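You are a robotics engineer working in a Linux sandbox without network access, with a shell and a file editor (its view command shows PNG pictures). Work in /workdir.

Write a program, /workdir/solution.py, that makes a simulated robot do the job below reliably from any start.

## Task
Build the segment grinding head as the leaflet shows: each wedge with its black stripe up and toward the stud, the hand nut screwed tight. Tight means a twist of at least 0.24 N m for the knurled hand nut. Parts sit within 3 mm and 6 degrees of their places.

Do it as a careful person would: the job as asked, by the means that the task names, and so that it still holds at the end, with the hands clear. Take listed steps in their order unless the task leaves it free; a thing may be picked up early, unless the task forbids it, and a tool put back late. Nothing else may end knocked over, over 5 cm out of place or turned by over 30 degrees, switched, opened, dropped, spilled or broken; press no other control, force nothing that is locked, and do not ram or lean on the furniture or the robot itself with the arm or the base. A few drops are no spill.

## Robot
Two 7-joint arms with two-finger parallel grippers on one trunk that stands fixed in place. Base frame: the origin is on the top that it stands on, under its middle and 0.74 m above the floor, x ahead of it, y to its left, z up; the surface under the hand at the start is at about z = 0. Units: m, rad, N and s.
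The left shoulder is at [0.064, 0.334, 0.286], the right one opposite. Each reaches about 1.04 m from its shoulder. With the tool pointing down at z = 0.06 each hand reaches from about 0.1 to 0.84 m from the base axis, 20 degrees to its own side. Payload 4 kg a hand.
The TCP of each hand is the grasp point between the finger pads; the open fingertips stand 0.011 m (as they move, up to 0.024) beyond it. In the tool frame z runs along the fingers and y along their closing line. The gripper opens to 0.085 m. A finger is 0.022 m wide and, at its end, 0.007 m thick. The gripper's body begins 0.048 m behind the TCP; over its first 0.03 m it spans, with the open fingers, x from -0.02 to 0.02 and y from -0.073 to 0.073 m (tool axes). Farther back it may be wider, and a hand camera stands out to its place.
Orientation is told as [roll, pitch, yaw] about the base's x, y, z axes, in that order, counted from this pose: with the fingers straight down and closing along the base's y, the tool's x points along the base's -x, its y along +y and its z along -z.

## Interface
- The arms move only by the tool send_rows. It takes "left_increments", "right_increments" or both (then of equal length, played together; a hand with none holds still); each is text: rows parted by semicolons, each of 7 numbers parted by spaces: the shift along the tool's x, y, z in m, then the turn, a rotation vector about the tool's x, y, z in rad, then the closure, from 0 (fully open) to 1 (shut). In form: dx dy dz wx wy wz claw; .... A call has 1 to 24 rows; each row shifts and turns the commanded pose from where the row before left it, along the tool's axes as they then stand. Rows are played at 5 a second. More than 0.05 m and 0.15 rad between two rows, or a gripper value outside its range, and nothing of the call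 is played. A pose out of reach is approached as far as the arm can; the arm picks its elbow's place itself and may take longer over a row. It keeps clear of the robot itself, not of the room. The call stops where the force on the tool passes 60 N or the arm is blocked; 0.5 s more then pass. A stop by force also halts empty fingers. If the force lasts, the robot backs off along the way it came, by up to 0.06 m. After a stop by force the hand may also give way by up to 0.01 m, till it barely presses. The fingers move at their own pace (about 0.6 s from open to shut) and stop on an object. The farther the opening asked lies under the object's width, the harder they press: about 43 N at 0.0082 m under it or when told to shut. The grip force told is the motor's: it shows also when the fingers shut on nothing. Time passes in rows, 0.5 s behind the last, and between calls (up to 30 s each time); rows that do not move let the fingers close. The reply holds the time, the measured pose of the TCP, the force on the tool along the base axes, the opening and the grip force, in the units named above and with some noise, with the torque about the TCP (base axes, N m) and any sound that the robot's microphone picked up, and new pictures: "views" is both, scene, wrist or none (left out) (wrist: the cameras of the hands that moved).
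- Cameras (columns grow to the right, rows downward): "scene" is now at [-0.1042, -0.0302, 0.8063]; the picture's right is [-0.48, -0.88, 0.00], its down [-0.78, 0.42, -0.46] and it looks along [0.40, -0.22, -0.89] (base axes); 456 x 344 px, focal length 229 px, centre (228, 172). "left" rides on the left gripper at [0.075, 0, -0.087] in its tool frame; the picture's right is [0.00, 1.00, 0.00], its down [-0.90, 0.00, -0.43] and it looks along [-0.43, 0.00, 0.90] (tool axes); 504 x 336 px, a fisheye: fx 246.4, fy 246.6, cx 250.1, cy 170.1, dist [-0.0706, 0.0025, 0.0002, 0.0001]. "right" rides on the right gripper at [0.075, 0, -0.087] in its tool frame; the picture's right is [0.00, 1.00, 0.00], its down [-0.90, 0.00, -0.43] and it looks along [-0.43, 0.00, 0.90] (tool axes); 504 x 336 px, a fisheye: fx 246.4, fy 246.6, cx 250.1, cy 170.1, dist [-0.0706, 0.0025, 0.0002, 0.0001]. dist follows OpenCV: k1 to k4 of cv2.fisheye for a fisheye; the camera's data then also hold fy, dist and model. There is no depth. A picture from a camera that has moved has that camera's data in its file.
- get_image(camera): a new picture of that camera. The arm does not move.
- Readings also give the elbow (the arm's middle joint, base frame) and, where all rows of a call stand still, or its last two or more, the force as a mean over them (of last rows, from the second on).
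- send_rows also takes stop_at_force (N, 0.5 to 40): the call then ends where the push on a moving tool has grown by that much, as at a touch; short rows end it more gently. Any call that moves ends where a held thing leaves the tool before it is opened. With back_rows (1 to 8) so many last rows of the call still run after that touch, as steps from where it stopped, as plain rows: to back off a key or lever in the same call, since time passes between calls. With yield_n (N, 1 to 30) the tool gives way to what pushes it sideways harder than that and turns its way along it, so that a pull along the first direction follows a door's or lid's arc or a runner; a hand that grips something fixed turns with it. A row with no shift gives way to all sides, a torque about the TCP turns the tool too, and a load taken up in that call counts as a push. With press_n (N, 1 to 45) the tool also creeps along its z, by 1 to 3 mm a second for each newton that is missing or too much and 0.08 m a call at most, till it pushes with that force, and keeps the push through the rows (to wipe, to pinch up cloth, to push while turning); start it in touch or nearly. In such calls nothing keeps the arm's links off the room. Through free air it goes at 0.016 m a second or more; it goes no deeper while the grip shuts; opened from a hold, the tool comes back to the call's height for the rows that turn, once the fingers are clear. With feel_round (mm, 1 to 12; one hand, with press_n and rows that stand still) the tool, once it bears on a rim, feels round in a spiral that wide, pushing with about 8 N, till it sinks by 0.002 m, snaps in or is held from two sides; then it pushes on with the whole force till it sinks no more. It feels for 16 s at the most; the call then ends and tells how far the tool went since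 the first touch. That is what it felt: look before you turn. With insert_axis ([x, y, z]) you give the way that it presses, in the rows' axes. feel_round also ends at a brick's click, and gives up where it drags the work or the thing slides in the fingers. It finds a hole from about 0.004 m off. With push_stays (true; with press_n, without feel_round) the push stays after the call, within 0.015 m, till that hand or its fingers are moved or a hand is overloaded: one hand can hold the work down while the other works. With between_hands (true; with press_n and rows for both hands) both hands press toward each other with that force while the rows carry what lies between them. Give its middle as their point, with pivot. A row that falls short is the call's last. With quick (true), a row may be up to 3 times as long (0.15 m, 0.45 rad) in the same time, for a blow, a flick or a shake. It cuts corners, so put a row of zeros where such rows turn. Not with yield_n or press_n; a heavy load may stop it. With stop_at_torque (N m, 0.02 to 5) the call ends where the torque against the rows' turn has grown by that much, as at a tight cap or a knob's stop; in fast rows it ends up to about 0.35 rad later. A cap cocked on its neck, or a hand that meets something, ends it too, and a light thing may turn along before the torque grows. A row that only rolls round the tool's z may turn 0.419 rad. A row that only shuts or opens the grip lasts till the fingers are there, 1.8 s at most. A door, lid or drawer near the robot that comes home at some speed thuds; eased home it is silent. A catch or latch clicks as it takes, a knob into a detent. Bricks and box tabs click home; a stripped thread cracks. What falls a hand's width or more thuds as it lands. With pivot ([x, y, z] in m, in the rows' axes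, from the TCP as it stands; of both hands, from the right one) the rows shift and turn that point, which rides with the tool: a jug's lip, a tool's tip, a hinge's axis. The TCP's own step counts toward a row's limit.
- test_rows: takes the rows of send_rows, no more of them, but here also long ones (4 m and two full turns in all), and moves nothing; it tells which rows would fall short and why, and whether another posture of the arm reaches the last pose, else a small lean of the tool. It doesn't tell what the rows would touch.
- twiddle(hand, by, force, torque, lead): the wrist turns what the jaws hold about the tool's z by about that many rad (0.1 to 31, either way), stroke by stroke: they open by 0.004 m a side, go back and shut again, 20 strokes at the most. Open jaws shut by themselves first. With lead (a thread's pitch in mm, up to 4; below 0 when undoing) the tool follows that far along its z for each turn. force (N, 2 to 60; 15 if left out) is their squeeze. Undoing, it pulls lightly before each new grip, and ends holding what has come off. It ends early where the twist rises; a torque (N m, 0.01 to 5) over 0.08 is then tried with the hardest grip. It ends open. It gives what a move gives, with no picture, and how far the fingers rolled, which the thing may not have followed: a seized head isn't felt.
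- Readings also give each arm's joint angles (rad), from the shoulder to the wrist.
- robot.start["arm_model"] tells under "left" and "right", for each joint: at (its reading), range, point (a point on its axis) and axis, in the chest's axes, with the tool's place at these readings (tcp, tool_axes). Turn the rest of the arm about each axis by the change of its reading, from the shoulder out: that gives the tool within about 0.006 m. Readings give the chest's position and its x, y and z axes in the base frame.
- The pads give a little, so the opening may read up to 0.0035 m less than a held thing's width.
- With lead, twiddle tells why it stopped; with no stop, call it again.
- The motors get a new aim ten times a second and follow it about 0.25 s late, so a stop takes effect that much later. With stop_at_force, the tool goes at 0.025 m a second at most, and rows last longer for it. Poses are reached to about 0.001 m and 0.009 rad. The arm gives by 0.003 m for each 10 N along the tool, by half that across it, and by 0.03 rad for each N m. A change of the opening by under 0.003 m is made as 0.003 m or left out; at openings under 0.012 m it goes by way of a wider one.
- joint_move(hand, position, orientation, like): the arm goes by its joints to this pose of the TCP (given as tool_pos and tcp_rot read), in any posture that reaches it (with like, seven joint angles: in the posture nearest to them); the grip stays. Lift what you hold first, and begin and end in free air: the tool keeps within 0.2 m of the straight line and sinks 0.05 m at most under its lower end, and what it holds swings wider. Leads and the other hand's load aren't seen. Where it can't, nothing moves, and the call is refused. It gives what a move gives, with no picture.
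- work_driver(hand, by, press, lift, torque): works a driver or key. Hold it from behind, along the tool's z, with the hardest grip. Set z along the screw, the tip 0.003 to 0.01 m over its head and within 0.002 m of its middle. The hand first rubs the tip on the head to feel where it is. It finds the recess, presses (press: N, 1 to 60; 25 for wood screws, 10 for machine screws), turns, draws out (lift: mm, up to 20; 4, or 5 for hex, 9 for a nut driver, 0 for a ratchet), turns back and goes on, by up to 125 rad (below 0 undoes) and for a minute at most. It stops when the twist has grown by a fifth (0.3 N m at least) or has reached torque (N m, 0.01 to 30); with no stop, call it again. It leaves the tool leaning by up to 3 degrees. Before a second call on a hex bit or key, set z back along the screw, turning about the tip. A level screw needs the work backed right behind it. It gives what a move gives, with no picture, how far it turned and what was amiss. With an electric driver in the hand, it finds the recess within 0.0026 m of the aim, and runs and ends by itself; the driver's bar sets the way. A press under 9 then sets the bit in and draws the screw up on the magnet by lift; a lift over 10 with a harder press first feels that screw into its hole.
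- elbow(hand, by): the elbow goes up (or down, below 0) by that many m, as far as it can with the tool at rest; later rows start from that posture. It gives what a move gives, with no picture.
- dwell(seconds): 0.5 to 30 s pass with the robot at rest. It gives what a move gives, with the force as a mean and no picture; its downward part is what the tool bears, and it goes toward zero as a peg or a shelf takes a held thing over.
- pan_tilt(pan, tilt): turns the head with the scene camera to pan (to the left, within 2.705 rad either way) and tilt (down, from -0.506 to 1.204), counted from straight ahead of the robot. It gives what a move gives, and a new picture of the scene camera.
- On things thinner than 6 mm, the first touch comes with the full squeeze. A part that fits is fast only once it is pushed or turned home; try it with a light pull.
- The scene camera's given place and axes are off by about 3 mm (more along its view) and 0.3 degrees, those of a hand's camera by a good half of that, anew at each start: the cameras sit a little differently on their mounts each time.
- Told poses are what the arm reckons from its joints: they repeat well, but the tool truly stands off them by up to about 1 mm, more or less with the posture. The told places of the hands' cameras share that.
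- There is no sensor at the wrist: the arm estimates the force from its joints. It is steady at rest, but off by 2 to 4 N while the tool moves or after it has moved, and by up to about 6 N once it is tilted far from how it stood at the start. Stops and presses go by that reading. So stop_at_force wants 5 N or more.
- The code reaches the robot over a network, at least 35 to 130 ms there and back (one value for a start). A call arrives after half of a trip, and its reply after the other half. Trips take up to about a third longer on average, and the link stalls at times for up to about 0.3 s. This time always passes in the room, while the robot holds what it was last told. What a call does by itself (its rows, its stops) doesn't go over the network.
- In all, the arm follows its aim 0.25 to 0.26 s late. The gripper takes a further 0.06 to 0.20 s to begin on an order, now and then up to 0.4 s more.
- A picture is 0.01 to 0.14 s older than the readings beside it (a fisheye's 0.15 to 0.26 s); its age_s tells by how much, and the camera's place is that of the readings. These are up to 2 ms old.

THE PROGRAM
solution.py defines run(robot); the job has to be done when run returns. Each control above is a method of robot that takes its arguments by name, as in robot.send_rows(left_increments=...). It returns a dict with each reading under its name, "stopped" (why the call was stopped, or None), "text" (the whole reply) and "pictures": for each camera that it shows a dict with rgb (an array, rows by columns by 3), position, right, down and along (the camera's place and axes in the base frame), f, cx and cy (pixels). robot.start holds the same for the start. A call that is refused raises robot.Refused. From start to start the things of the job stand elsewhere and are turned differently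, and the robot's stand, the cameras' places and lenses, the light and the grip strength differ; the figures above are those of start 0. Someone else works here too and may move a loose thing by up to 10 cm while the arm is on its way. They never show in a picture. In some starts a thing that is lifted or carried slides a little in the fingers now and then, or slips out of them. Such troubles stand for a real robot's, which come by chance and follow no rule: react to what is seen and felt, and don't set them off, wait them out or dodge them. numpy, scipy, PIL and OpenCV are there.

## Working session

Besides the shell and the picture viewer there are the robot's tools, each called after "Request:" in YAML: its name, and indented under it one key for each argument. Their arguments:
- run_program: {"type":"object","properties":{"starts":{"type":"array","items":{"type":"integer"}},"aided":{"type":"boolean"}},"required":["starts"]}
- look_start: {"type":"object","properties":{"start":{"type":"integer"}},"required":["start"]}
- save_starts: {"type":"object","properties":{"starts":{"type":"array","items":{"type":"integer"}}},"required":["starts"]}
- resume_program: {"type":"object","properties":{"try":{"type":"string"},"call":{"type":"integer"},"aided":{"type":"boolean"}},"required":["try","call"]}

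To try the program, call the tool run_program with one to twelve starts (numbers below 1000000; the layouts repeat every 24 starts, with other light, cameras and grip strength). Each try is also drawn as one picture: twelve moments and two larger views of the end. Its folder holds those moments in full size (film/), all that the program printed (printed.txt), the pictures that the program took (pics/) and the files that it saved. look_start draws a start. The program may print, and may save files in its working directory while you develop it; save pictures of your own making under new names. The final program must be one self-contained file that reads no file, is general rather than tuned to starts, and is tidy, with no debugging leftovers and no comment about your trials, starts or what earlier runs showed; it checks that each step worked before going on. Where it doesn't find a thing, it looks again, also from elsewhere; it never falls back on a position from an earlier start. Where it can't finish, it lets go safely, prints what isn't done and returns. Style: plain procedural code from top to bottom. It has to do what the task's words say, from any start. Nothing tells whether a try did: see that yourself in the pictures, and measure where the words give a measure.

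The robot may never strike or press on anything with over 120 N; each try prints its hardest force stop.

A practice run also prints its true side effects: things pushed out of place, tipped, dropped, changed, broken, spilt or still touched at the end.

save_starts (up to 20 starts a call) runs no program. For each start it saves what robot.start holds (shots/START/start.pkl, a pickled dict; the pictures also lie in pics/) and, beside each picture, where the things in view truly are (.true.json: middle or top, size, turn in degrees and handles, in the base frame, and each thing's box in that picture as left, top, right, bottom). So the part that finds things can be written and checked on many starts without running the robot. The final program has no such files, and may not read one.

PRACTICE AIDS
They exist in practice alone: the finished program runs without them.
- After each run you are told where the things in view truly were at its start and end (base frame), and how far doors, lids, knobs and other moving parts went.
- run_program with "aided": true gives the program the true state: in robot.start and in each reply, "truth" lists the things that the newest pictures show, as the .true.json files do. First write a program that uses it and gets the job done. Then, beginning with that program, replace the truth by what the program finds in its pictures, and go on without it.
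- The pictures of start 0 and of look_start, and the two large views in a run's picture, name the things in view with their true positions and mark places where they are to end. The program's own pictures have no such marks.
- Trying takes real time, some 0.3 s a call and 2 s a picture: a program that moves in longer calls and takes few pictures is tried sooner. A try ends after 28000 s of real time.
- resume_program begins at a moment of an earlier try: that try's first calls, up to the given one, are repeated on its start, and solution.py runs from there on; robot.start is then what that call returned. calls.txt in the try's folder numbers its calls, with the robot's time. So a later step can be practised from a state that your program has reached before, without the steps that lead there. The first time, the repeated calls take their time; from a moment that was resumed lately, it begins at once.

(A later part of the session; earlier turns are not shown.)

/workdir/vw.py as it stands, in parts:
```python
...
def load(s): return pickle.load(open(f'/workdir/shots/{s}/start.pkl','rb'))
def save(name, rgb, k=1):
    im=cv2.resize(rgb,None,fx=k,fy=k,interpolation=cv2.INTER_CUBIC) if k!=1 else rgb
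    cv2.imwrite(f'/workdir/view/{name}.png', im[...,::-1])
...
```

```bash
cd /workdir; cat layouts.txt | head -70; cat vw.py t1.py solution.py build.sh; cat fithead.py; ls view | head -80; ls shots/0 shots/0/pics; cat shots/0/pics/*scene*.true.json | head -c 2500
```

```text
== 0 [0.4555, -0.0621, 0.3679] [0.0619, -0.6763, 0.3603] [-0.497, 1.094] [0.817, 0.627, 0.098, 0.782, -0.058, 1.737, 2.393] [-1.496, 0.079, 0.08, 1.606, -0.007, 1.457, -1.566]
   brass wedge (0.252,-0.768,0.020|-113,0) (0.154,-0.606,0.020|155,0) (0.153,-0.471,0.020|179,0) (0.174,-0.522,0.020|8,0) (0.355,-0.482,0.020|165,0) (0.242,-0.480,0.020|64,0) {(0.016, 0.03, 0.04)}
   clamp disc (0.443,0.004,0.013|-32,0) {(0.115, 0.115, 0.026)}
   drive pin (0.242,-0.604,0.029|177,0) (0.302,-0.607,0.029|177,0) {(0.01, 0.01, 0.045)}
   grinding segment (0.011,-0.172,0.043|40,0) (0.534,-0.137,0.043|90,0) (0.151,-0.375,0.043|122,0) (0.117,-0.267,0.043|5,0) (0.414,-0.451,0.043|137,0) (0.259,-0.255,0.043|-73,0) {(0.018, 0.05, 0.085)}
   nylon sleeve (0.372,-0.701,0.007|148,0) {(0.028, 0.028, 0.013)}
== 1 [0.4551, -0.0671, 0.3982] [0.1685, -0.6625, 0.3859] [-0.527, 0.939] [0.764, 0.665, -0.065, 0.614, 0.042, 1.862, 2.339] [-0.902, 0.079, 0.396, 1.527, -0.031, 1.541, -1.843]
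   brass wedge (0.210,-0.400,0.020|161,0) (0.367,-0.739,0.020|1,0) (0.159,-0.601,0.020|-120,0) (0.498,-0.592,0.020|-148,0) (0.325,-0.751,0.020|-73,0) (0.178,-0.509,0.020|-34,0) {(0.016, 0.03, 0.04)}
   clamp disc (0.223,-0.078,0.013|75,0) {(0.115, 0.115, 0.026)}
   drive pin (0.275,-0.652,0.029|180,0) (0.335,-0.652,0.029|180,0) {(0.01, 0.01, 0.045)}
   grinding segment (0.152,-0.310,0.043|-150,0) (0.471,-0.473,0.043|-103,0) (0.226,-0.317,0.043|-73,0) (0.486,-0.432,0.043|89,0) (0.439,-0.312,0.043|75,0) (0.297,-0.299,0.043|55,0) {(0.018, 0.05, 0.085)}
   nylon sleeve (0.431,-0.520,0.011|150,22) {(0.028, 0.028, 0.013)}
== 2 [0.4002, 0.4826, 0.3687] [0.4995, -0.3357, 0.2447] [0.574, 1.187] [0.106, 0.148, 0.637, 1.524, -0.089, 1.499, -2.609] [0.749, 0.585, 1.23, 1.641, -0.567, 1.325, -2.569]
   brass wedge (0.437,-0.109,0.020|21,0) (0.264,-0.139,0.020|-85,0) (0.271,0.067,0.020|122,0) (0.363,-0.149,0.020|141,0) (0.100,0.015,0.020|168,0) (0.125,-0.135,0.020|37,0) {(0.016, 0.03, 0.04)}
   clamp disc (0.347,0.520,0.013|14,0) {(0.115, 0.115, 0.026)}
   drive pin (0.175,-0.052,0.029|-180,0) (0.235,-0.052,0.029|-180,0) {(0.01, 0.01, 0.045)}
   grinding segment (0.044,0.130,0.043|128,0) (0.050,0.466,0.043|-19,0) (0.076,0.185,0.043|-71,0) (0.248,0.294,0.043|76,0) (0.125,0.278,0.043|-172,0) (0.377,0.237,0.043|3,0) {(0.018, 0.05, 0.085)}
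   nylon sleeve (0.136,0.104,0.007|92,0) {(0.028, 0.028, 0.013)}
== 3 [0.4588, -0.0303, 0.3656] [0.2062, -0.782, 0.3083] [-0.733, 0.995] [0.775, 0.562, 0.096, 0.902, -0.051, 1.679, 2.442] [-0.963, 0.415, 0.464, 1.358, -0.187, 1.407, -1.717]
   brass wedge (0.473,-0.756,0.020|63,0) (0.477,-0.473,0.020|-83,0) (0.135,-0.413,0.020|94,0) (0.306,-0.713,0.020|-81,0) (0.122,-0.665,0.020|146,0) (0.268,-0.802,0.020|-29,0) {(0.016, 0.03, 0.04)}
   clamp disc (0.426,-0.037,0.013|-101,0) {(0.115, 0.115, 0.026)}
   drive pin (0.253,-0.626,0.029|177,0) (0.313,-0.629,0.029|177,0) {(0.01, 0.01, 0.045)}
   grinding segment (0.238,-0.328,0.043|-47,0) (0.296,-0.225,0.049|0,0) (0.458,-0.154,0.043|83,0) (0.458,-0.306,0.043|-122,0) (0.156,-0.204,0.043|-145,0) (0.334,-0.293,0.043|61,0) {(0.018, 0.05, 0.085)}
   nylon sleeve (0.485,-0.393,0.007|-4,0) {(0.028, 0.028, 0.013)}
== 4 [0.4595, -0.0021, 0.383] [0.1707, -0.6622, 0.3463] [-0.536, 0.955] [0.62, 0.524, -0.148, 0.918, 0.075, 1.703, 2.402] [-0.974, 0.091, 0.312, 1.641, -0.028, 1.417, -1.855]
   brass wedge (0.178,-0.480,0.020|-144,0) (0.461,-0.631,0.020|5,0) (0.102,-0.602,0.020|112,0) (0.436,-0.714,0.020|4,0) (0.495,-0.536,0.020|-107,0) (0.471,-0.363,0.020|143,0) {(0.016, 0.03, 0.04)}
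   clamp disc (0.459,-0.079,0.013|-178,0) {(0.115, 0.115, 0.026)}
   drive pin (0.252,-0.618,0.029|176,0) (0.311,-0.623,0.029|176,0) {(0.01, 0.01, 0.045)}
   grinding segment (0.163,-0.354,0.043|-121,0) (0.190,-0.415,0.043|-87,0) (0.154,-0.187,0.043|150,0) (0.232,-0.123,0.043|-178,0) (0.376,-0.297,0.043|143,0) (0.263,-0.311,0.043|138,0) {(0.018, 0.05, 0.085)}
   nylon sleeve (0.377,-0.774,0.007|-41,0) {(0.028, 0.028, 0.013)}
== 5 [0.3608, 0.4998, 0.3672] [0.3694, 0.0688, 0.3305] [0.279, 1.121] [-0.157, 0.072, 0.394, 1.595, -0.028, 1.482, -2.585] [0.909, 0.471, 0.002, 1.164, -0.002, 1.506, 2.234]
   brass wedge (0.237,0.306,0.020|-49,0) (0.124,0.255,0.020|164,0) (0.461,0.076,0.020|70,0) (0.063,-0.083,0.020|-37,0) (0.279,-0.036,0.020|80,0) (0.009,-0.202,0.020|104,0) {(0.016, 0.03, 0.04)}
   clamp disc (0.637,0.241,0.013|-122,0) {(0.115, 0.115, 0.026)}
   drive pin (0.106,-0.044,0.029|135,0) (0.148,-0.086,0.029|135,0) {(0.01, 0.01, 0.045)}
   grinding segment (0.516,0.277,0.043|40,0) (0.586,0.366,0.043|148,0) (0.292,0.395,0.043|-97,0) (0.161,0.349,0.043|-122,0) (0.487,0.185,0.049|-45,0) (0.408,0.008,0.043|-31,0) {(0.018, 0.05, 0.085)}
   nylon sleeve (0.295,-0.112,0.025|-107,0) {(0.028, 0.028, 0.013)}
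== 6 [0.3439, 0.3058, 0.3525] [0.377, 0.0104, 0.3382] [0.182, 1.155] [1.726, -0.438, 1.133, 1.801, 0.396, 1.538, 2.499] [0.827, 0.368, 0.016, 1.302, -0.007, 1.47, 2.325]
   brass wedge (0.113,-0.216,0.020|-112,0) (0.357,-0.231,0.020|3,0) (0.114,0.026,0.020|37,0) (0.137,-0.310,0.020|-64,0) (0.374,0.106,0.020|-53,0) (0.394,0.177,0.020|29,0) {(0.016, 0.03, 0.04)}
   clamp disc (0.164,0.455,0.013|-160,0) {(0.115, 0.115, 0.026)}
   drive pin (0.204,-0.162,0.029|-175,0) (0.263,-0.157,0.029|-175,0) {(0.01, 0.01, 0.045)}
   grinding segment (0.334,0.188,0.043|37,0) (0.262,0.194,0.043|49,0) (0.284,0.375,0.043|108,0) (0.009,0.217,0.043|-143,0) (0.383,0.402,0.043|93,0) (0.083,0.110,0.043|-97,0) {(0.018, 0.05, 0.085)}
   nylon sleeve (0.081,-0.117,0.007|-113,0) {(0.028, 0.028, 0.013)}
== 7 [0.4589, -0.0295, 0.3982] [0.0623, -0.6762, 0.3535] [-0.679, 1.033] [0.75, 0.578, 0.047, 0.768, -0.026, 1.796, 2.426] [-1.478, 0.08, 0.099, 1.625, -0.009, 1.436, -1.562]
   brass wedge (0.089,-0.512,0.020|173,0) (0.107,-0.811,0.020|-60,0) (0.383,-0.792,0.020|89,0) (0.294,-0.818,0.020|-155,0) (0.136,-0.611,0.020|62,0) (0.228,-0.571,0.020|-67,0) {(0.016, 0.03, 0.04)}
   clamp disc (0.214,-0.109,0.013|-173,0) {(0.115, 0.115, 0.026)}
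   drive pin (0.244,-0.697,0.029|178,0) (0.304,-0.699,0.029|178,0) {(0.01, 0.01, 0.045)}
   grinding segment (0.332,-0.362,0.043|25,0) (0.435,-0.459,0.043|-102,0) (0.171,-0.410,0.043|-35,0) (0.139,-0.311,0.043|-148,0) (0.276,-0.343,0.043|-38,0) (0.487,-0.209,0.043|16,0) {(0.018, 0.05, 0.085)}
   nylon sleeve (0.133,-0.728,0.007|-131,0) {(0.028, 0.028, 0.013)}
== 8 [0.4582, -0.0344, 0.3981] [0.2062, -0.7815, 0.2923] [-0.771, 1.007] [0.649, 0.6, -0.23, 0.747, 0.134, 1.805, 2.335] [-0.991, 0.421, 0.414, 1.395, -0.169, 1.36, -1.733]
   brass wedge (0.112,-0.719,0.020|76,0) (0.464,-0.766,0.020|-34,0) (0.125,-0.629,0.020|27,0) (0.293,-0.760,0.020|-174,0) (0.205,-0.573,0.020|-145,0) (0.488,-0.516,0.020|29,0) {(0.016, 0.03, 0.04)}
   clamp disc (0.245,-0.083,0.013|-5,0) {(0.115, 0.115, 0.026)}
   drive pin (0.309,-0.672,0.029|-179,0) (0.369,-0.671,0.029|-179,0) {(0.01, 0.01, 0.045)}
   grinding segment (0.214,-0.484,0.043|-162,0) (0.321,-0.298,0.009|-32,90) (0.195,-0.281,0.043|-152,0) (0.418,-0.026,0.043|-153,0) (0.205,-0.396,0.043|155,0) (0.473,-0.304,0.043|61,0) {(0.018, 0.05, 0.085)}
   nylon sleeve (0.493,-0.453,0.007|-17,0) {(0.028, 0.028, 0.013)}
== 9 [0.4592, -0.0284, 0.3983] [0.0622, -0.6765, 0.3901] [-0.677, 0.937] [0.724, 0.578, -0.01, 0.77, 0.005, 1.794, 2.409] [-1.431, 0.073, 0.15, 1.517, -0.01, 1.552, -1.559]
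   brass wedge (0.193,-0.241,0.020|-125,0) (0.132,-0.667,0.020|40,0) (0.196,-0.674,0.020|-133,0) (0.478,-0.518,0.020|75,0) (0.539,-0.681,0.020|72,0) (0.389,-0.750,0.020|-60,0) {(0.016, 0.03, 0.04)}
   clamp disc (0.450,-0.043,0.013|-133,0) {(0.115, 0.115, 0.026)}
   drive pin (0.246,-0.648,0.029|-180,0) (0.306,-0.648,0.029|-180,0) {(0.01, 0.01, 0.045)}
   grinding segment (0.508,-0.162,0.043|100,0) (0.138,-0.447,0.009|64,90) (0.213,-0.391,0.009|-133,90) (0.429,-0.287,0.043|89,0) (0.294,-0.148,0.043|-78,0) (0.483,-0.399,0.043|45,0) {(0.018, 0.05, 0.085)}
   nylon sleeve (0.463,-0.331,0.007|-163,0) {(0.028, 0.028, 0.013)}
== 10 [0.4592, -0.0246, 0.3764] [0.0612, -0.6761, 0.3972] [-0.967, 0.974] [0.78, 0.555, 0.124, 0.881, -0.066, 1.709, 2.457] [-1.429, 0.073, 0.154, 1.494, -0.01, 1.578, -1.56]
   brass wedge (0.313,-0.773,0.020|85,0) (0.041,-0.584,0.020|-173,0) (0.077,-0.642,0.020|-108,0) (0.012,-0.813,0.020|126,0) (0.120,-0.548,0.020|-132,0) (0.144,-0.746,0.020|95,0) {(0.016, 0.03, 0.04)}
   clamp disc (0.194,-0.115,0.013|-22,0) {(0.115, 0.115, 0.026)}
   drive pin (0.232,-0.694,0.029|179,0) {(0.01, 0.01, 0.045)}
   grinding segment (0.348,-0.196,0.043|-87,0) (0.056,-0.452,0.043|-85,0) (0.320,-0.152,0.043|-97,0) (0.373,-0.455,0.043|-161,0) (0.314,-0.361,0.043|152,0) (0.379,-0.565,0.043|-109,0) {(0.018, 0.05, 0.085)}
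   knurled hand nut (0.080,-0.732,0.010|15,0) {(0.036, 0.036, 0.02)}
   nylon sleeve (0.254,-0.782,0.007|12,0) {(0.028, 0.028, 0.013)}
== 11 [0.5378, -0.0776, 0.2965] [0.168, -0.6632, 0.3683] [-0.588, 0.864] [0.607, 0.878, -0.374, 0.569, 0.288, 1.724, 2.335] [-0.941, 0.082, 0.354, 1.58, -0.028, 1.484, -1.847]
   brass wedge (0.475,-0.463,0.020|-142,0) (0.207,-0.359,0.020|-76,0) (0.383,-0.724,0.020|35,0) (0.370,-0.665,0.020|-48,0) (0.440,-0.699,0.020|180,0) (0.300,-0.670,0.020|99,0) {(0.016, 0.03, 0.04)}
   clamp disc (0.422,0.010,0.013|-133,0) {(0.115, 0.115, 0.026)}
import pickle, cv2, numpy as np, sys
def load(s): return pickle.load(open(f'/workdir/shots/{s}/start.pkl','rb'))
def save(name, rgb, k=1):
    im=cv2.resize(rgb,None,fx=k,fy=k,interpolation=cv2.INTER_CUBIC) if k!=1 else rgb
    cv2.imwrite(f'/workdir/view/{name}.png', im[...,::-1])
def plane(pic,o,ex,ey,xr,yr,res,grid=0.02):
    "picture on the plane o+x*ex+y*ey, x to the right, y up, with a grid"
    from geo import project
    xs=np.arange(xr[0],xr[1],res); ys=np.arange(yr[1],yr[0],-res); X,Y=np.meshgrid(xs,ys)
    uv=project(pic,np.array(o)+X[...,None]*np.array(ex)+Y[...,None]*np.array(ey)).astype(np.float32)
    im=cv2.remap(pic['rgb'],uv[...,0],uv[...,1],cv2.INTER_CUBIC)
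    if grid:
        for x in np.arange(np.ceil(xr[0]/grid),xr[1]/grid):
            for y in np.arange(np.ceil(yr[0]/grid),yr[1]/grid):
                cv2.circle(im,(int(round((x*grid-xr[0])/res)),int(round((yr[1]-y*grid)/res))),3 if x==0 or y==0 else 1,(255,0,0) if x%5 or y%5 else (0,255,0),-1)
    return im
from vw import *
import main as M, time
from main import *
np.set_printoptions(precision=3,suppress=True)
def init(d):
    for g in (LINK,ARMS,CAMERAS,WORLD): g.clear()
    LINK['now']=d
    for h in HANDS: read_arm(h,d)
    WORLD.update(racks=[],parts=[])
if __name__=='__main__':
  for s in range(24):
    d=load(s); init(d); t=time.time()
    views=[develop(c,p) for c,p in d['pictures'].items()]
    G=guess_benches(views); b,sc=match_head(views[0],G[0])
    f=lambda T:(T[:2,3],round(np.degrees(np.arctan2(T[1,0],T[0,0]))))
    print(s,len(G),*f(G[0]),*f(b),round(sc,2),round(time.time()-t,1))
import sys; sys.path.insert(0,'/workdir')
from lib import *
np.set_printoptions(precision=2,suppress=True,linewidth=200)
def run(robot):
    S['r']=robot.start; out={}; read_arms(robot.start); h='right'
    go(robot,'left',[0.3,0.55,0.3],rot([0,0,0.5]))
    go(robot,h,[0.245,0.0,0.2],rot([0,0,0]),1)
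    p0,R=pose(h); cmd=p0.copy()
    def rep(tag):
        r=S['r']; print(tag,r['clock'],'pos',(np.array(r[h+'_tool_pos'])-p0)*1000,'cmd',(cmd-p0)*1000,np.array(r[h+'_tcp_rot'])*1000,r[h+'_ft_force'],r[h+'_gripper_width'],r['stopped'])
    def inc(d,n=1,claw=1,z=0,**kw):
        nonlocal cmd
        d=np.array(d)/1000; cmd=cmd+d
        S['r']=robot.send_rows(right_increments=txt([[*(R0.T@d/n),0,0,0,claw]]*n+[[0,0,0,0,0,0,claw]]*z),**kw); rep('inc')
    rep('start')
    for i in range(2): S['r']=robot.dwell(seconds=0.5); rep('dwell')
    inc([0,0,0]); inc([0,0,0])
    for i in range(4): inc([0.3,0,0])
    for i in range(4): inc([-0.3,0,0])
    for i in range(3): inc([0,0.3,0])
    for i in range(3): inc([0,-0.3,0])
    inc([0,0,-30]); S['r']=robot.dwell(seconds=0.5); rep('dwell')
    for i in range(4): inc([0,0,-5])
    inc([0,0,20]); inc([0,0,-20],4); inc([0,0,20]); inc([0,0,-20],4,stop_at_force=8)
    inc([0,0,-45],2)
    for i in range(2):
        inc([0,0,-40],8,stop_at_force=6); print(S['r'][h+'_tool_pos']); S['r']=robot.dwell(seconds=0.5); rep('dwell'); print(S['r'][h+'_tool_pos']); inc([0,0,10])
    print(S['r']['text'][:100])
    go(robot,h,[0.245,0.0,0.2],rot([0,0,0]),1); go(robot,h,[0.36,-0.0,0.2],rot([0,0,-0.5]),1); go(robot,h,[0.36,-0.0,0.04],rot([0,0,-0.5]),1)
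    inc([0,0,-40],8,stop_at_force=6); print(S['r']['text']); S['r']=robot.dwell(seconds=0.5); rep('dwell'); print(S['r'][h+'_tool_pos']); inc([0,0,40])
    for c in (0.9,0.8,0.7,0.6,0.4,0.2,0.22,0.25): inc([0,0,0],claw=c); print(c)
#!/bin/bash
cd /workdir; cat src/[a-z]_*.py > main.py
from vw import *; from geo import *
from scipy.optimize import least_squares
np.set_printoptions(precision=4,suppress=True,linewidth=200)
P=pickle.load(open('runs/007_start6/ex2.pkl','rb'))['head']+pickle.load(open('runs/005_start6/ex1.pkl','rb'))[8:11]
for p in P[:14:3]:
    t,R=p['pose']; print(R.T@(p['position']-t), R.T@p['along'], R.T@p['right'],p['age_s'])
import sys; ZH=float(sys.argv[1]); FREE=0
def model(g):
    ro,rm,ri,hs,hw,rp,rh,RR=g; pts=[];nr=[]
    def line(a,b,n):
        a=np.array(a);b=np.array(b);d=(b-a)/np.linalg.norm(b-a)
        for t in np.linspace(.15,.85,n): pts.append(a+t*(b-a)); nr.append([d[1],-d[0]])
    line((ro,-hs),(ro,hs),8); line((ri,-hw),(ri,hw),5)
    for s in (1,-1):
        line((ro,s*hs),(rm,s*hs),3); line((rm,s*hs),(rm,s*hw),2); line((rm,s*hw),(ri,s*hw),3)
    pts=np.array(pts);nr=np.array(nr);A=[];B=[]
    for k in range(6):
        c,s=np.cos(k*np.pi/3),np.sin(k*np.pi/3);M=np.array([[c,s],[-s,c]]);A.append(pts@M);B.append(nr@M)
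    for cx,r,n in ((rp,rh,12),(-rp,rh,12),(0,RR,48)):
        a=np.arange(n)*2*np.pi/n;d=np.stack([np.cos(a),np.sin(a)],1);A.append(d*r+[cx,0]);B.append(d)
    return np.vstack(A),np.vstack(B)
def cam(p,d):
    R=np.stack([p['right'],p['down'],p['along']],1); q=dict(p); q['position']=p['position']+R@d[:3]; R=R@Rot.from_rotvec(d[3:]).as_matrix()
    q['right'],q['down'],q['along']=R.T; return q
def world(x,e=None):
    A,B=model(x[4:12]); c,s=np.cos(x[3]),np.sin(x[3]);M=np.array([[c,s],[-s,c]])
    return np.c_[A@M+x[:2],np.full(len(A),ZH+(x[2]-.05)*FREE)],np.c_[B@M,np.zeros(len(A))]
x=np.r_[0.246,0.0758,0.05,np.pi/2,.083,.064,.049,.026,.016,.033,.0055,.095,np.zeros(6)]
G=[cv2.GaussianBlur(p["rgb"].astype(np.float32).mean(2)/120,(0,0),0.6) for p in P]
for it,w in enumerate((4,3,2,1.5,1.5,1.2)):
    X,N=world(x); obs=[]
    for p,g in zip(P,G):
        c=cam(p,x[12:]); uv=project(c,X); T=np.cross(N,[0,0,1]); t=project(c,X+1e-4*T)-uv; t/=np.linalg.norm(t,axis=1)[:,None]; n=np.c_[t[:,1],-t[:,0]]
        s=np.arange(-w-.5,w+.6,.25); m=(uv[:,None]+s[None,:,None]*n[:,None]).astype(np.float32)
        pr=cv2.remap(g,m[...,0],m[...,1],cv2.INTER_CUBIC); d=np.abs(pr[:,2:]-pr[:,:-2])*2; k=d.argmax(1); ok=(k>0)&(k<d.shape[1]-1)&(d.max(1)>0.03)&(uv[:,1]>4)&(uv[:,1]<300)&(pr.min(1)>0.2)
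        k=np.clip(k,1,d.shape[1]-2); i=np.arange(len(k)); a,b,c_=d[i,k-1],d[i,k],d[i,k+1]; off=s[k+1]+.25*.5*(a-c_)/(a-2*b+c_-1e-9)
        obs.append((ok,uv+off[:,None]*n,n))
    def res(x,flat=True):
        X,N=world(x); r=[((project(cam(p,x[12:]),X[ok])-q[ok])*n[ok]).sum(1) for p,(ok,q,n) in zip(P,obs)]
        return np.concatenate(r+[x[12:15]/0.003,x[15:]/0.005,[(x[2]-.05)*1e5]]) if flat else r
    x=least_squares(res,x,loss='cauchy',f_scale=0.4,x_scale=1e-3).x
    print(x*1000, np.median(np.abs(res(x))))
FREE=1
for p,(ok,q,n) in zip(P,obs):
    def r1(d):
        y=x.copy(); y[[0,1,2,3]]+=d; X,N=world(y); return ((project(cam(p,x[12:]),X[ok])-q[ok])*n[ok]).sum(1)
    s=least_squares(r1,np.zeros(4),loss='cauchy',f_scale=0.3,x_scale=1e-3); print(ok.sum(),(s.x*1000).round(2),np.median(np.abs(s.fun)).round(2))
pickle.dump(x,open('view/x.pkl','wb'))
ims=[]
for i in (0,2,8,12):
    c=cam(P[i],x[12:]); im=ortho(c,x[:2],0.1,0.00022,x[2]); X,N=world(x)
    for p in X: cv2.circle(im,(int(round((x[1]+.1-p[1])/.00022)),int(round((x[0]+.1-p[0])/.00022))),1,(255,0,0),-1)
    ims.append(im[150:760])
save('a',np.vstack([np.hstack(ims[:2]),np.hstack(ims[2:])]))
a.png
all.png
b.png
c.png
d.png
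s0left.png
s0right.png
s0scene.png
x.pkl
shots/0:
pics
start.pkl

shots/0/pics:
000_left.json
000_left.png
000_left.true.json
000_right.json
000_right.png
000_right.true.json
000_scene.json
000_scene.png
000_scene.true.json
{"time_s": 0.0, "things": [{"name": "grinding segment", "centre": [0.011, -0.172, 0.043], "size": [0.018, 0.05, 0.085], "yaw": 40.0, "tilt": 0, "foot_top_z": [0.0, 0.085], "box": [243, 223, 255, 244]}, {"name": "brass wedge", "centre": [0.252, -0.768, 0.02], "size": [0.016, 0.03, 0.04], "yaw": -113.0, "tilt": 0, "foot_top_z": [0.0, 0.04]}, {"name": "grinding segment", "centre": [0.534, -0.137, 0.043], "size": [0.018, 0.05, 0.085], "yaw": 90.0, "tilt": 0, "foot_top_z": [0.0, 0.085], "box": [172, 115, 184, 137]}, {"name": "brass wedge", "centre": [0.154, -0.606, 0.02], "size": [0.016, 0.03, 0.04], "yaw": 155.0, "tilt": 0, "foot_top_z": [0.0, 0.04]}, {"name": "grinding segment", "centre": [0.151, -0.375, 0.043], "size": [0.018, 0.05, 0.085], "yaw": 122.0, "tilt": 0, "foot_top_z": [0.0, 0.085], "box": [268, 164, 277, 181]}, {"name": "brass wedge", "centre": [0.153, -0.471, 0.02], "size": [0.016, 0.03, 0.04], "yaw": 179.0, "tilt": 0, "foot_top_z": [0.0, 0.04]}, {"name": "grinding segment", "centre": [0.117, -0.267, 0.043], "size": [0.018, 0.05, 0.085], "yaw": 5.0, "tilt": 0, "foot_top_z": [0.0, 0.085], "box": [249, 185, 265, 204]}, {"name": "brass wedge", "centre": [0.174, -0.522, 0.02], "size": [0.016, 0.03, 0.04], "yaw": 8.0, "tilt": 0, "foot_top_z": [0.0, 0.04]}, {"name": "grinding segment", "centre": [0.414, -0.451, 0.043], "size": [0.018, 0.05, 0.085], "yaw": 137.0, "tilt": 0, "foot_top_z": [0.0, 0.085], "box": [250, 110, 264, 126]}, {"name": "brass wedge", "centre": [0.355, -0.482, 0.02], "size": [0.016, 0.03, 0.04], "yaw": 165.0, "tilt": 0, "foot_top_z":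 [0.0, 0.04], "box": [266, 124, 274, 131]}, {"name": "grinding segment", "centre": [0.259, -0.255, 0.043], "size": [0.018, 0.05, 0.085], "yaw": -73.0, "tilt": 0, "foot_top_z": [0.0, 0.085], "box": [228, 155, 242, 176]}, {"name": "brass wedge", "centre": [0.242, -0.48, 0.02], "size": [0.016, 0.03, 0.04], "yaw": 64.0, "tilt": 0, "foot_top_z": [0.0, 0.04], "box": [281, 143, 288, 154]}, {"name": "drive pin", "centre": [0.242, -0.604, 0.029], "size": [0.01, 0.01, 0.045], "yaw": 177.0, "tilt": 0, "foot_top_z": [0.006, 0.051]}, {"name": "drive pin", "centre": [0.302, -0.607, 0.029], "size": [0.01, 0.01, 0.045], "yaw": 177.0, "tilt": 0, "foot_top_z": [0.006, 0.051]}, {"name": "nylon sleeve", "centre": [0.372, -0.701, 0.007], "size": [0.028, 0.028, 0.013], "yaw": 148.0, "tilt": 0, "foot_top_z": [0.0, 0.013], "box": [304, 107, 311, 113]}, {"name": "clamp disc", "centre": [0.443, 0.004, 0.013], "size": [0.115, 0.115
```

View /workdir/start0/pics/000_scene.png

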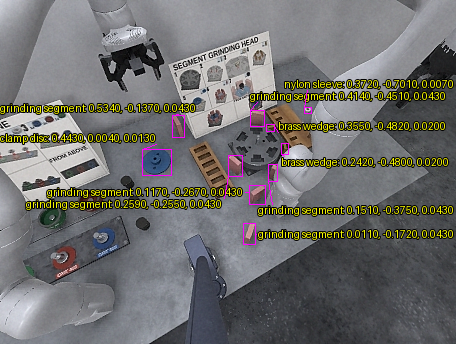

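```bash
cd /workdir; python -c "
from vw import *
P=pickle.load(open('runs/007_start6/ex2.pkl','rb'))
for k,v in P.items(): print(k,len(v))
ims=[p['rgb'] for p in P['disc'][:3]+P['wedge'][:4]+P['head'][:2]]
while len(ims)<9: ims.append(ims[0]*0)
save('a',np.vstack([np.hstack(ims[i:i+3]) for i in (0,3,6)]))
"; sed -n 70,200p layouts.txt | grep -E "==|,[1-9][0-9]*\)|nut" | cut -c1-260
```

```text
disc 3
head 14
post 2
wedge 5
grip 4
== 12 [0.5414, -0.0521, 0.2937] [0.1701, -0.6623, 0.3102] [-0.627, 1.037] [0.691, 0.796, 0.065, 0.7, -0.045, 1.646, 2.491] [-0.911, 0.108, 0.389, 1.74, -0.044, 1.3, -1.834]
   brass wedge (0.167,-0.446,0.020|-167,0) (0.167,-0.689,0.020|-163,0) (0.281,-0.541,0.023|-159,59) (0.364,-0.716,0.020|-5,0) (0.220,-0.498,0.020|-148,0) (0.127,-0.530,0.020|-26,0) {(0.016, 0.03, 0.04)}
== 13 [0.4586, -0.0317, 0.3716] [0.0619, -0.6768, 0.3176] [-0.904, 0.979] [0.777, 0.567, 0.096, 0.876, -0.052, 1.702, 2.44] [-1.412, 0.098, 0.175, 1.723, -0.017, 1.323, -1.552]
   knurled hand nut (0.096,-0.840,0.010|32,0) {(0.036, 0.036, 0.02)}
== 14 [0.4598, -0.0012, 0.3993] [0.0619, -0.6765, 0.3712] [-0.581, 0.895] [0.651, 0.524, -0.082, 0.862, 0.042, 1.754, 2.428] [-1.515, 0.077, 0.059, 1.573, -0.005, 1.492, -1.567]
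   brass wedge (0.131,-0.523,0.020|162,0) (0.402,-0.591,0.005|65,83) (0.205,-0.510,0.020|3,0) (0.259,-0.824,0.020|-56,0) (0.338,-0.589,0.020|82,0) (0.484,-0.491,0.020|-62,0) {(0.016, 0.03, 0.04)}
== 15 [0.4346, 0.5195, 0.3799] [0.376, 0.0078, 0.308] [0.262, 1.136] [0.017, 0.278, 0.686, 1.349, -0.175, 1.574, -2.492] [0.813, 0.375, -0.003, 1.388, 0.002, 1.379, 2.325]
== 16 [0.4576, -0.0443, 0.3982] [0.0618, -0.6765, 0.3538] [-0.923, 0.955] [0.773, 0.609, 0.056, 0.714, -0.033, 1.819, 2.407] [-1.489, 0.08, 0.089, 1.625, -0.009, 1.436, -1.564]
   brass wedge (0.199,-0.442,0.020|115,0) (0.273,-0.813,0.020|-116,0) (0.338,-0.591,0.020|6,0) (0.163,-0.543,0.020|65,0) (0.455,-0.402,0.008|-81,90) (0.404,-0.814,0.020|44,0) {(0.016, 0.03, 0.04)}
== 17 [0.3885, 0.5134, 0.3723] [0.3729, 0.0501, 0.3339] [0.279, 1.11] [0.099, 0.164, 0.745, 1.506, -0.112, 1.513, -2.496] [0.916, 0.438, 0.061, 1.208, -0.026, 1.497, 2.281]
   brass wedge (0.059,0.063,0.008|5,90) (0.100,0.257,0.020|-23,0) (0.211,-0.242,0.020|154,0) (0.298,0.275,0.020|113,0) (0.299,-0.142,0.020|-67,0) (0.230,-0.113,0.020|96,0) {(0.016, 0.03, 0.04)}
   grinding segment (0.092,0.137,0.009|154,90) (0.117,0.457,0.043|-52,0) (0.372,0.076,0.043|60,0) (0.150,0.337,0.043|-157,0) (0.240,0.306,0.043|98,0) (0.267,0.494,0.043|111,0) {(0.018, 0.05, 0.085)}
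== 18 [0.369, -0.0712, 0.3568] [0.0617, -0.676, 0.375] [-0.482, 1.187] [0.714, 0.501, -0.37, 1.068, 0.175, 1.6, 2.105] [-1.51, 0.075, 0.066, 1.562, -0.005, 1.504, -1.567]
   brass wedge (0.472,-0.384,0.020|-140,0) (0.142,-0.627,0.020|170,0) (0.164,-0.763,0.020|174,0) (0.278,-0.861,0.020|-31,0) (0.493,-0.312,0.020|-169,0) (0.214,-0.507,0.015|-86,90) {(0.016, 0.03, 0.04)}
   nylon sleeve (0.363,-0.669,0.015|161,50) {(0.028, 0.028, 0.013)}
== 19 [0.4602, -0.0186, 0.3985] [0.2068, -0.7812, 0.3019] [-0.599, 0.97] [0.733, 0.555, 0.042, 0.808, -0.021, 1.777, 2.44] [-0.944, 0.424, 0.492, 1.374, -0.199, 1.393, -1.709]
== 20 [0.4551, -0.0675, 0.3803] [0.2049, -0.78, 0.244] [-0.698, 1.084] [0.744, 0.651, -0.119, 0.703, 0.073, 1.789, 2.32] [-1.351, 0.447, -0.133, 1.494, 0.061, 1.206, -1.934]
   grinding segment (0.094,-0.615,0.043|63,0) (0.317,-0.328,0.043|179,0) (0.109,-0.432,0.043|157,0) (0.438,-0.157,0.043|-119,0) (0.197,-0.338,0.009|140,90) (0.143,-0.359,0.043|85,0) {(0.018, 0.05, 0.085)}
== 21 [0.3178, 0.4409, 0.3942] [0.3761, 0.0044, 0.3659] [0.494, 1.134] [-1.765, -0.175, -1.1, 1.634, -0.155, 1.587, -2.473] [0.824, 0.354, 0.019, 1.232, -0.007, 1.555, 2.337]
== 22 [0.543, -0.015, 0.317] [0.4858, -0.5196, 0.3169] [-0.871, 1.042] [0.501, 0.752, -0.332, 0.749, 0.225, 1.667, 2.417] [0.061, 0.433, 0.763, 1.372, -0.298, 1.45, -2.452]
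== 23 [0.4575, -0.0472, 0.363] [0.3877, -0.512, 0.3386] [-0.565, 0.979] [0.813, 0.593, 0.131, 0.859, -0.073, 1.693, 2.428] [-0.024, 0.162, 0.583, 1.602, -0.089, 1.405, -2.525]
   grinding segment (0.176,-0.213,0.043|33,0) (0.439,-0.116,0.043|-77,0) (0.489,-0.327,0.009|139,90) (0.160,-0.343,0.043|114,0) (0.198,-0.406,0.043|106,0) (0.473,-0.384,0.043|-29,0) {(0.018, 0.05, 0.085)}
```

View /workdir/view/a.png

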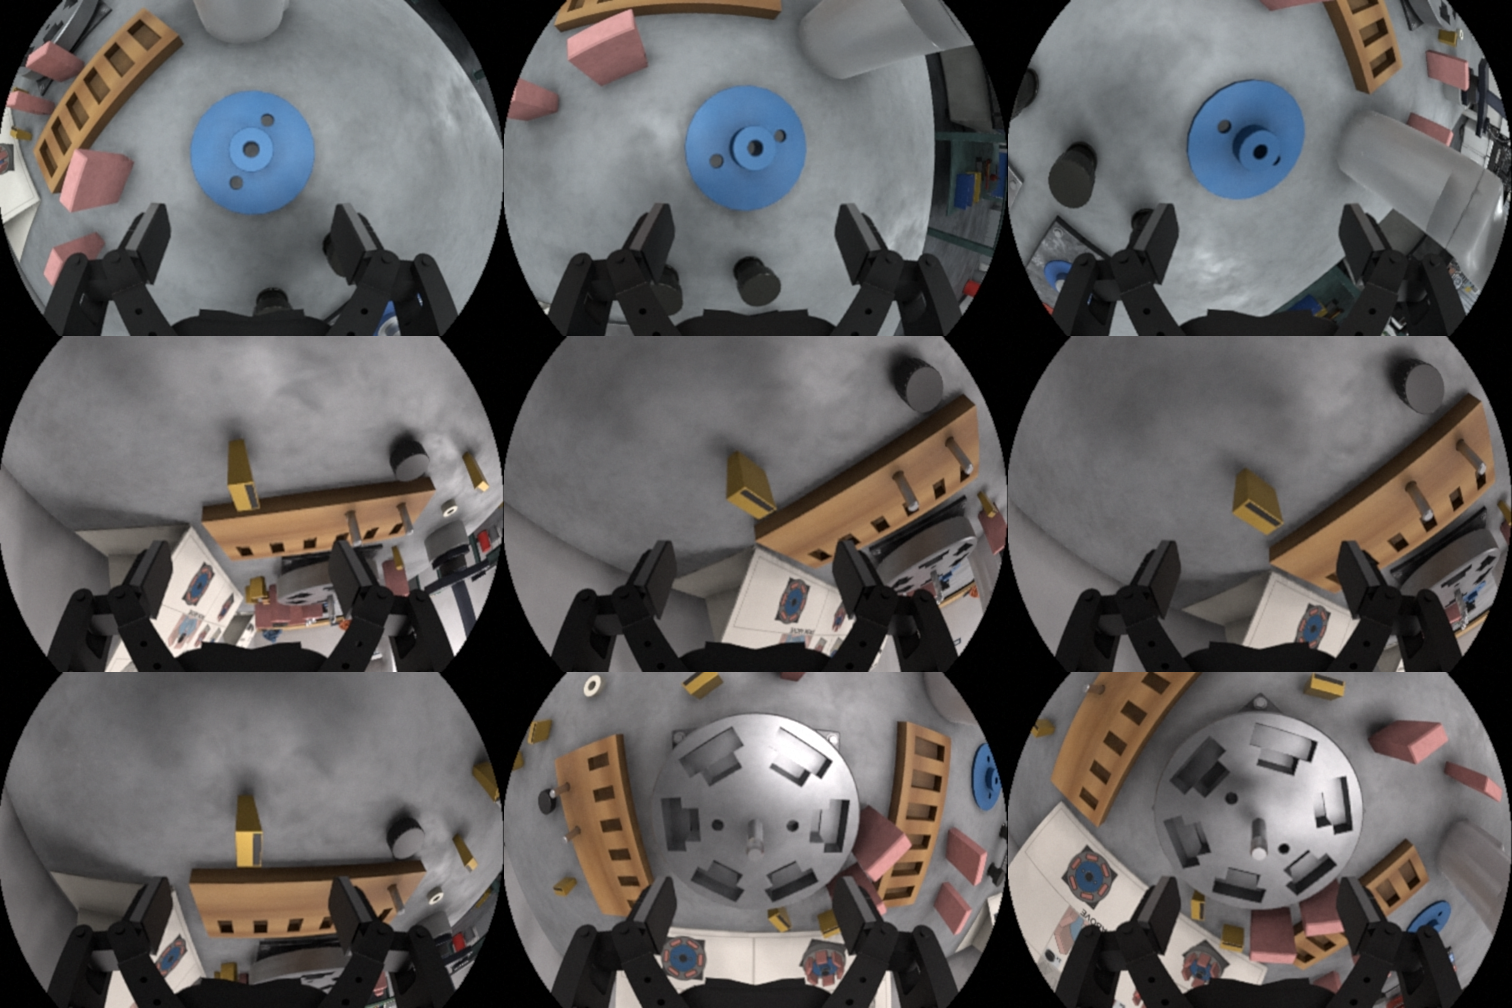

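```bash
cd /workdir; python -c "
from vw import *
P=pickle.load(open('runs/007_start6/ex2.pkl','rb'))
def c(p,x,y,r=40): return cv2.resize(np.clip((p['rgb'][max(y-r,0):max(y-r,0)+2*r,x-r:x+r]/255.)**0.75*290,0,255).astype(np.uint8),(400,400),interpolation=cv2.INTER_CUBIC)
W=P['wedge'];D=P['disc'];H=P['head']
ims=[c(W[0],243,140,45),c(W[1],246,148,45),c(W[3],248,158,45),c(W[1],412,50),c(W[1],430,140,50),c(D[1],100,48,48),c(D[2],240,140,65),c(H[1],255,160,40),c(H[1],280,80,45),c(H[1],410,70,45),c(H[0],88,14,20),c(D[0],95,178,45)]
save('a',np.vstack([np.hstack(ims[i:i+4]) for i in (0,4,8)]))
"
```

```text
(no output)
```

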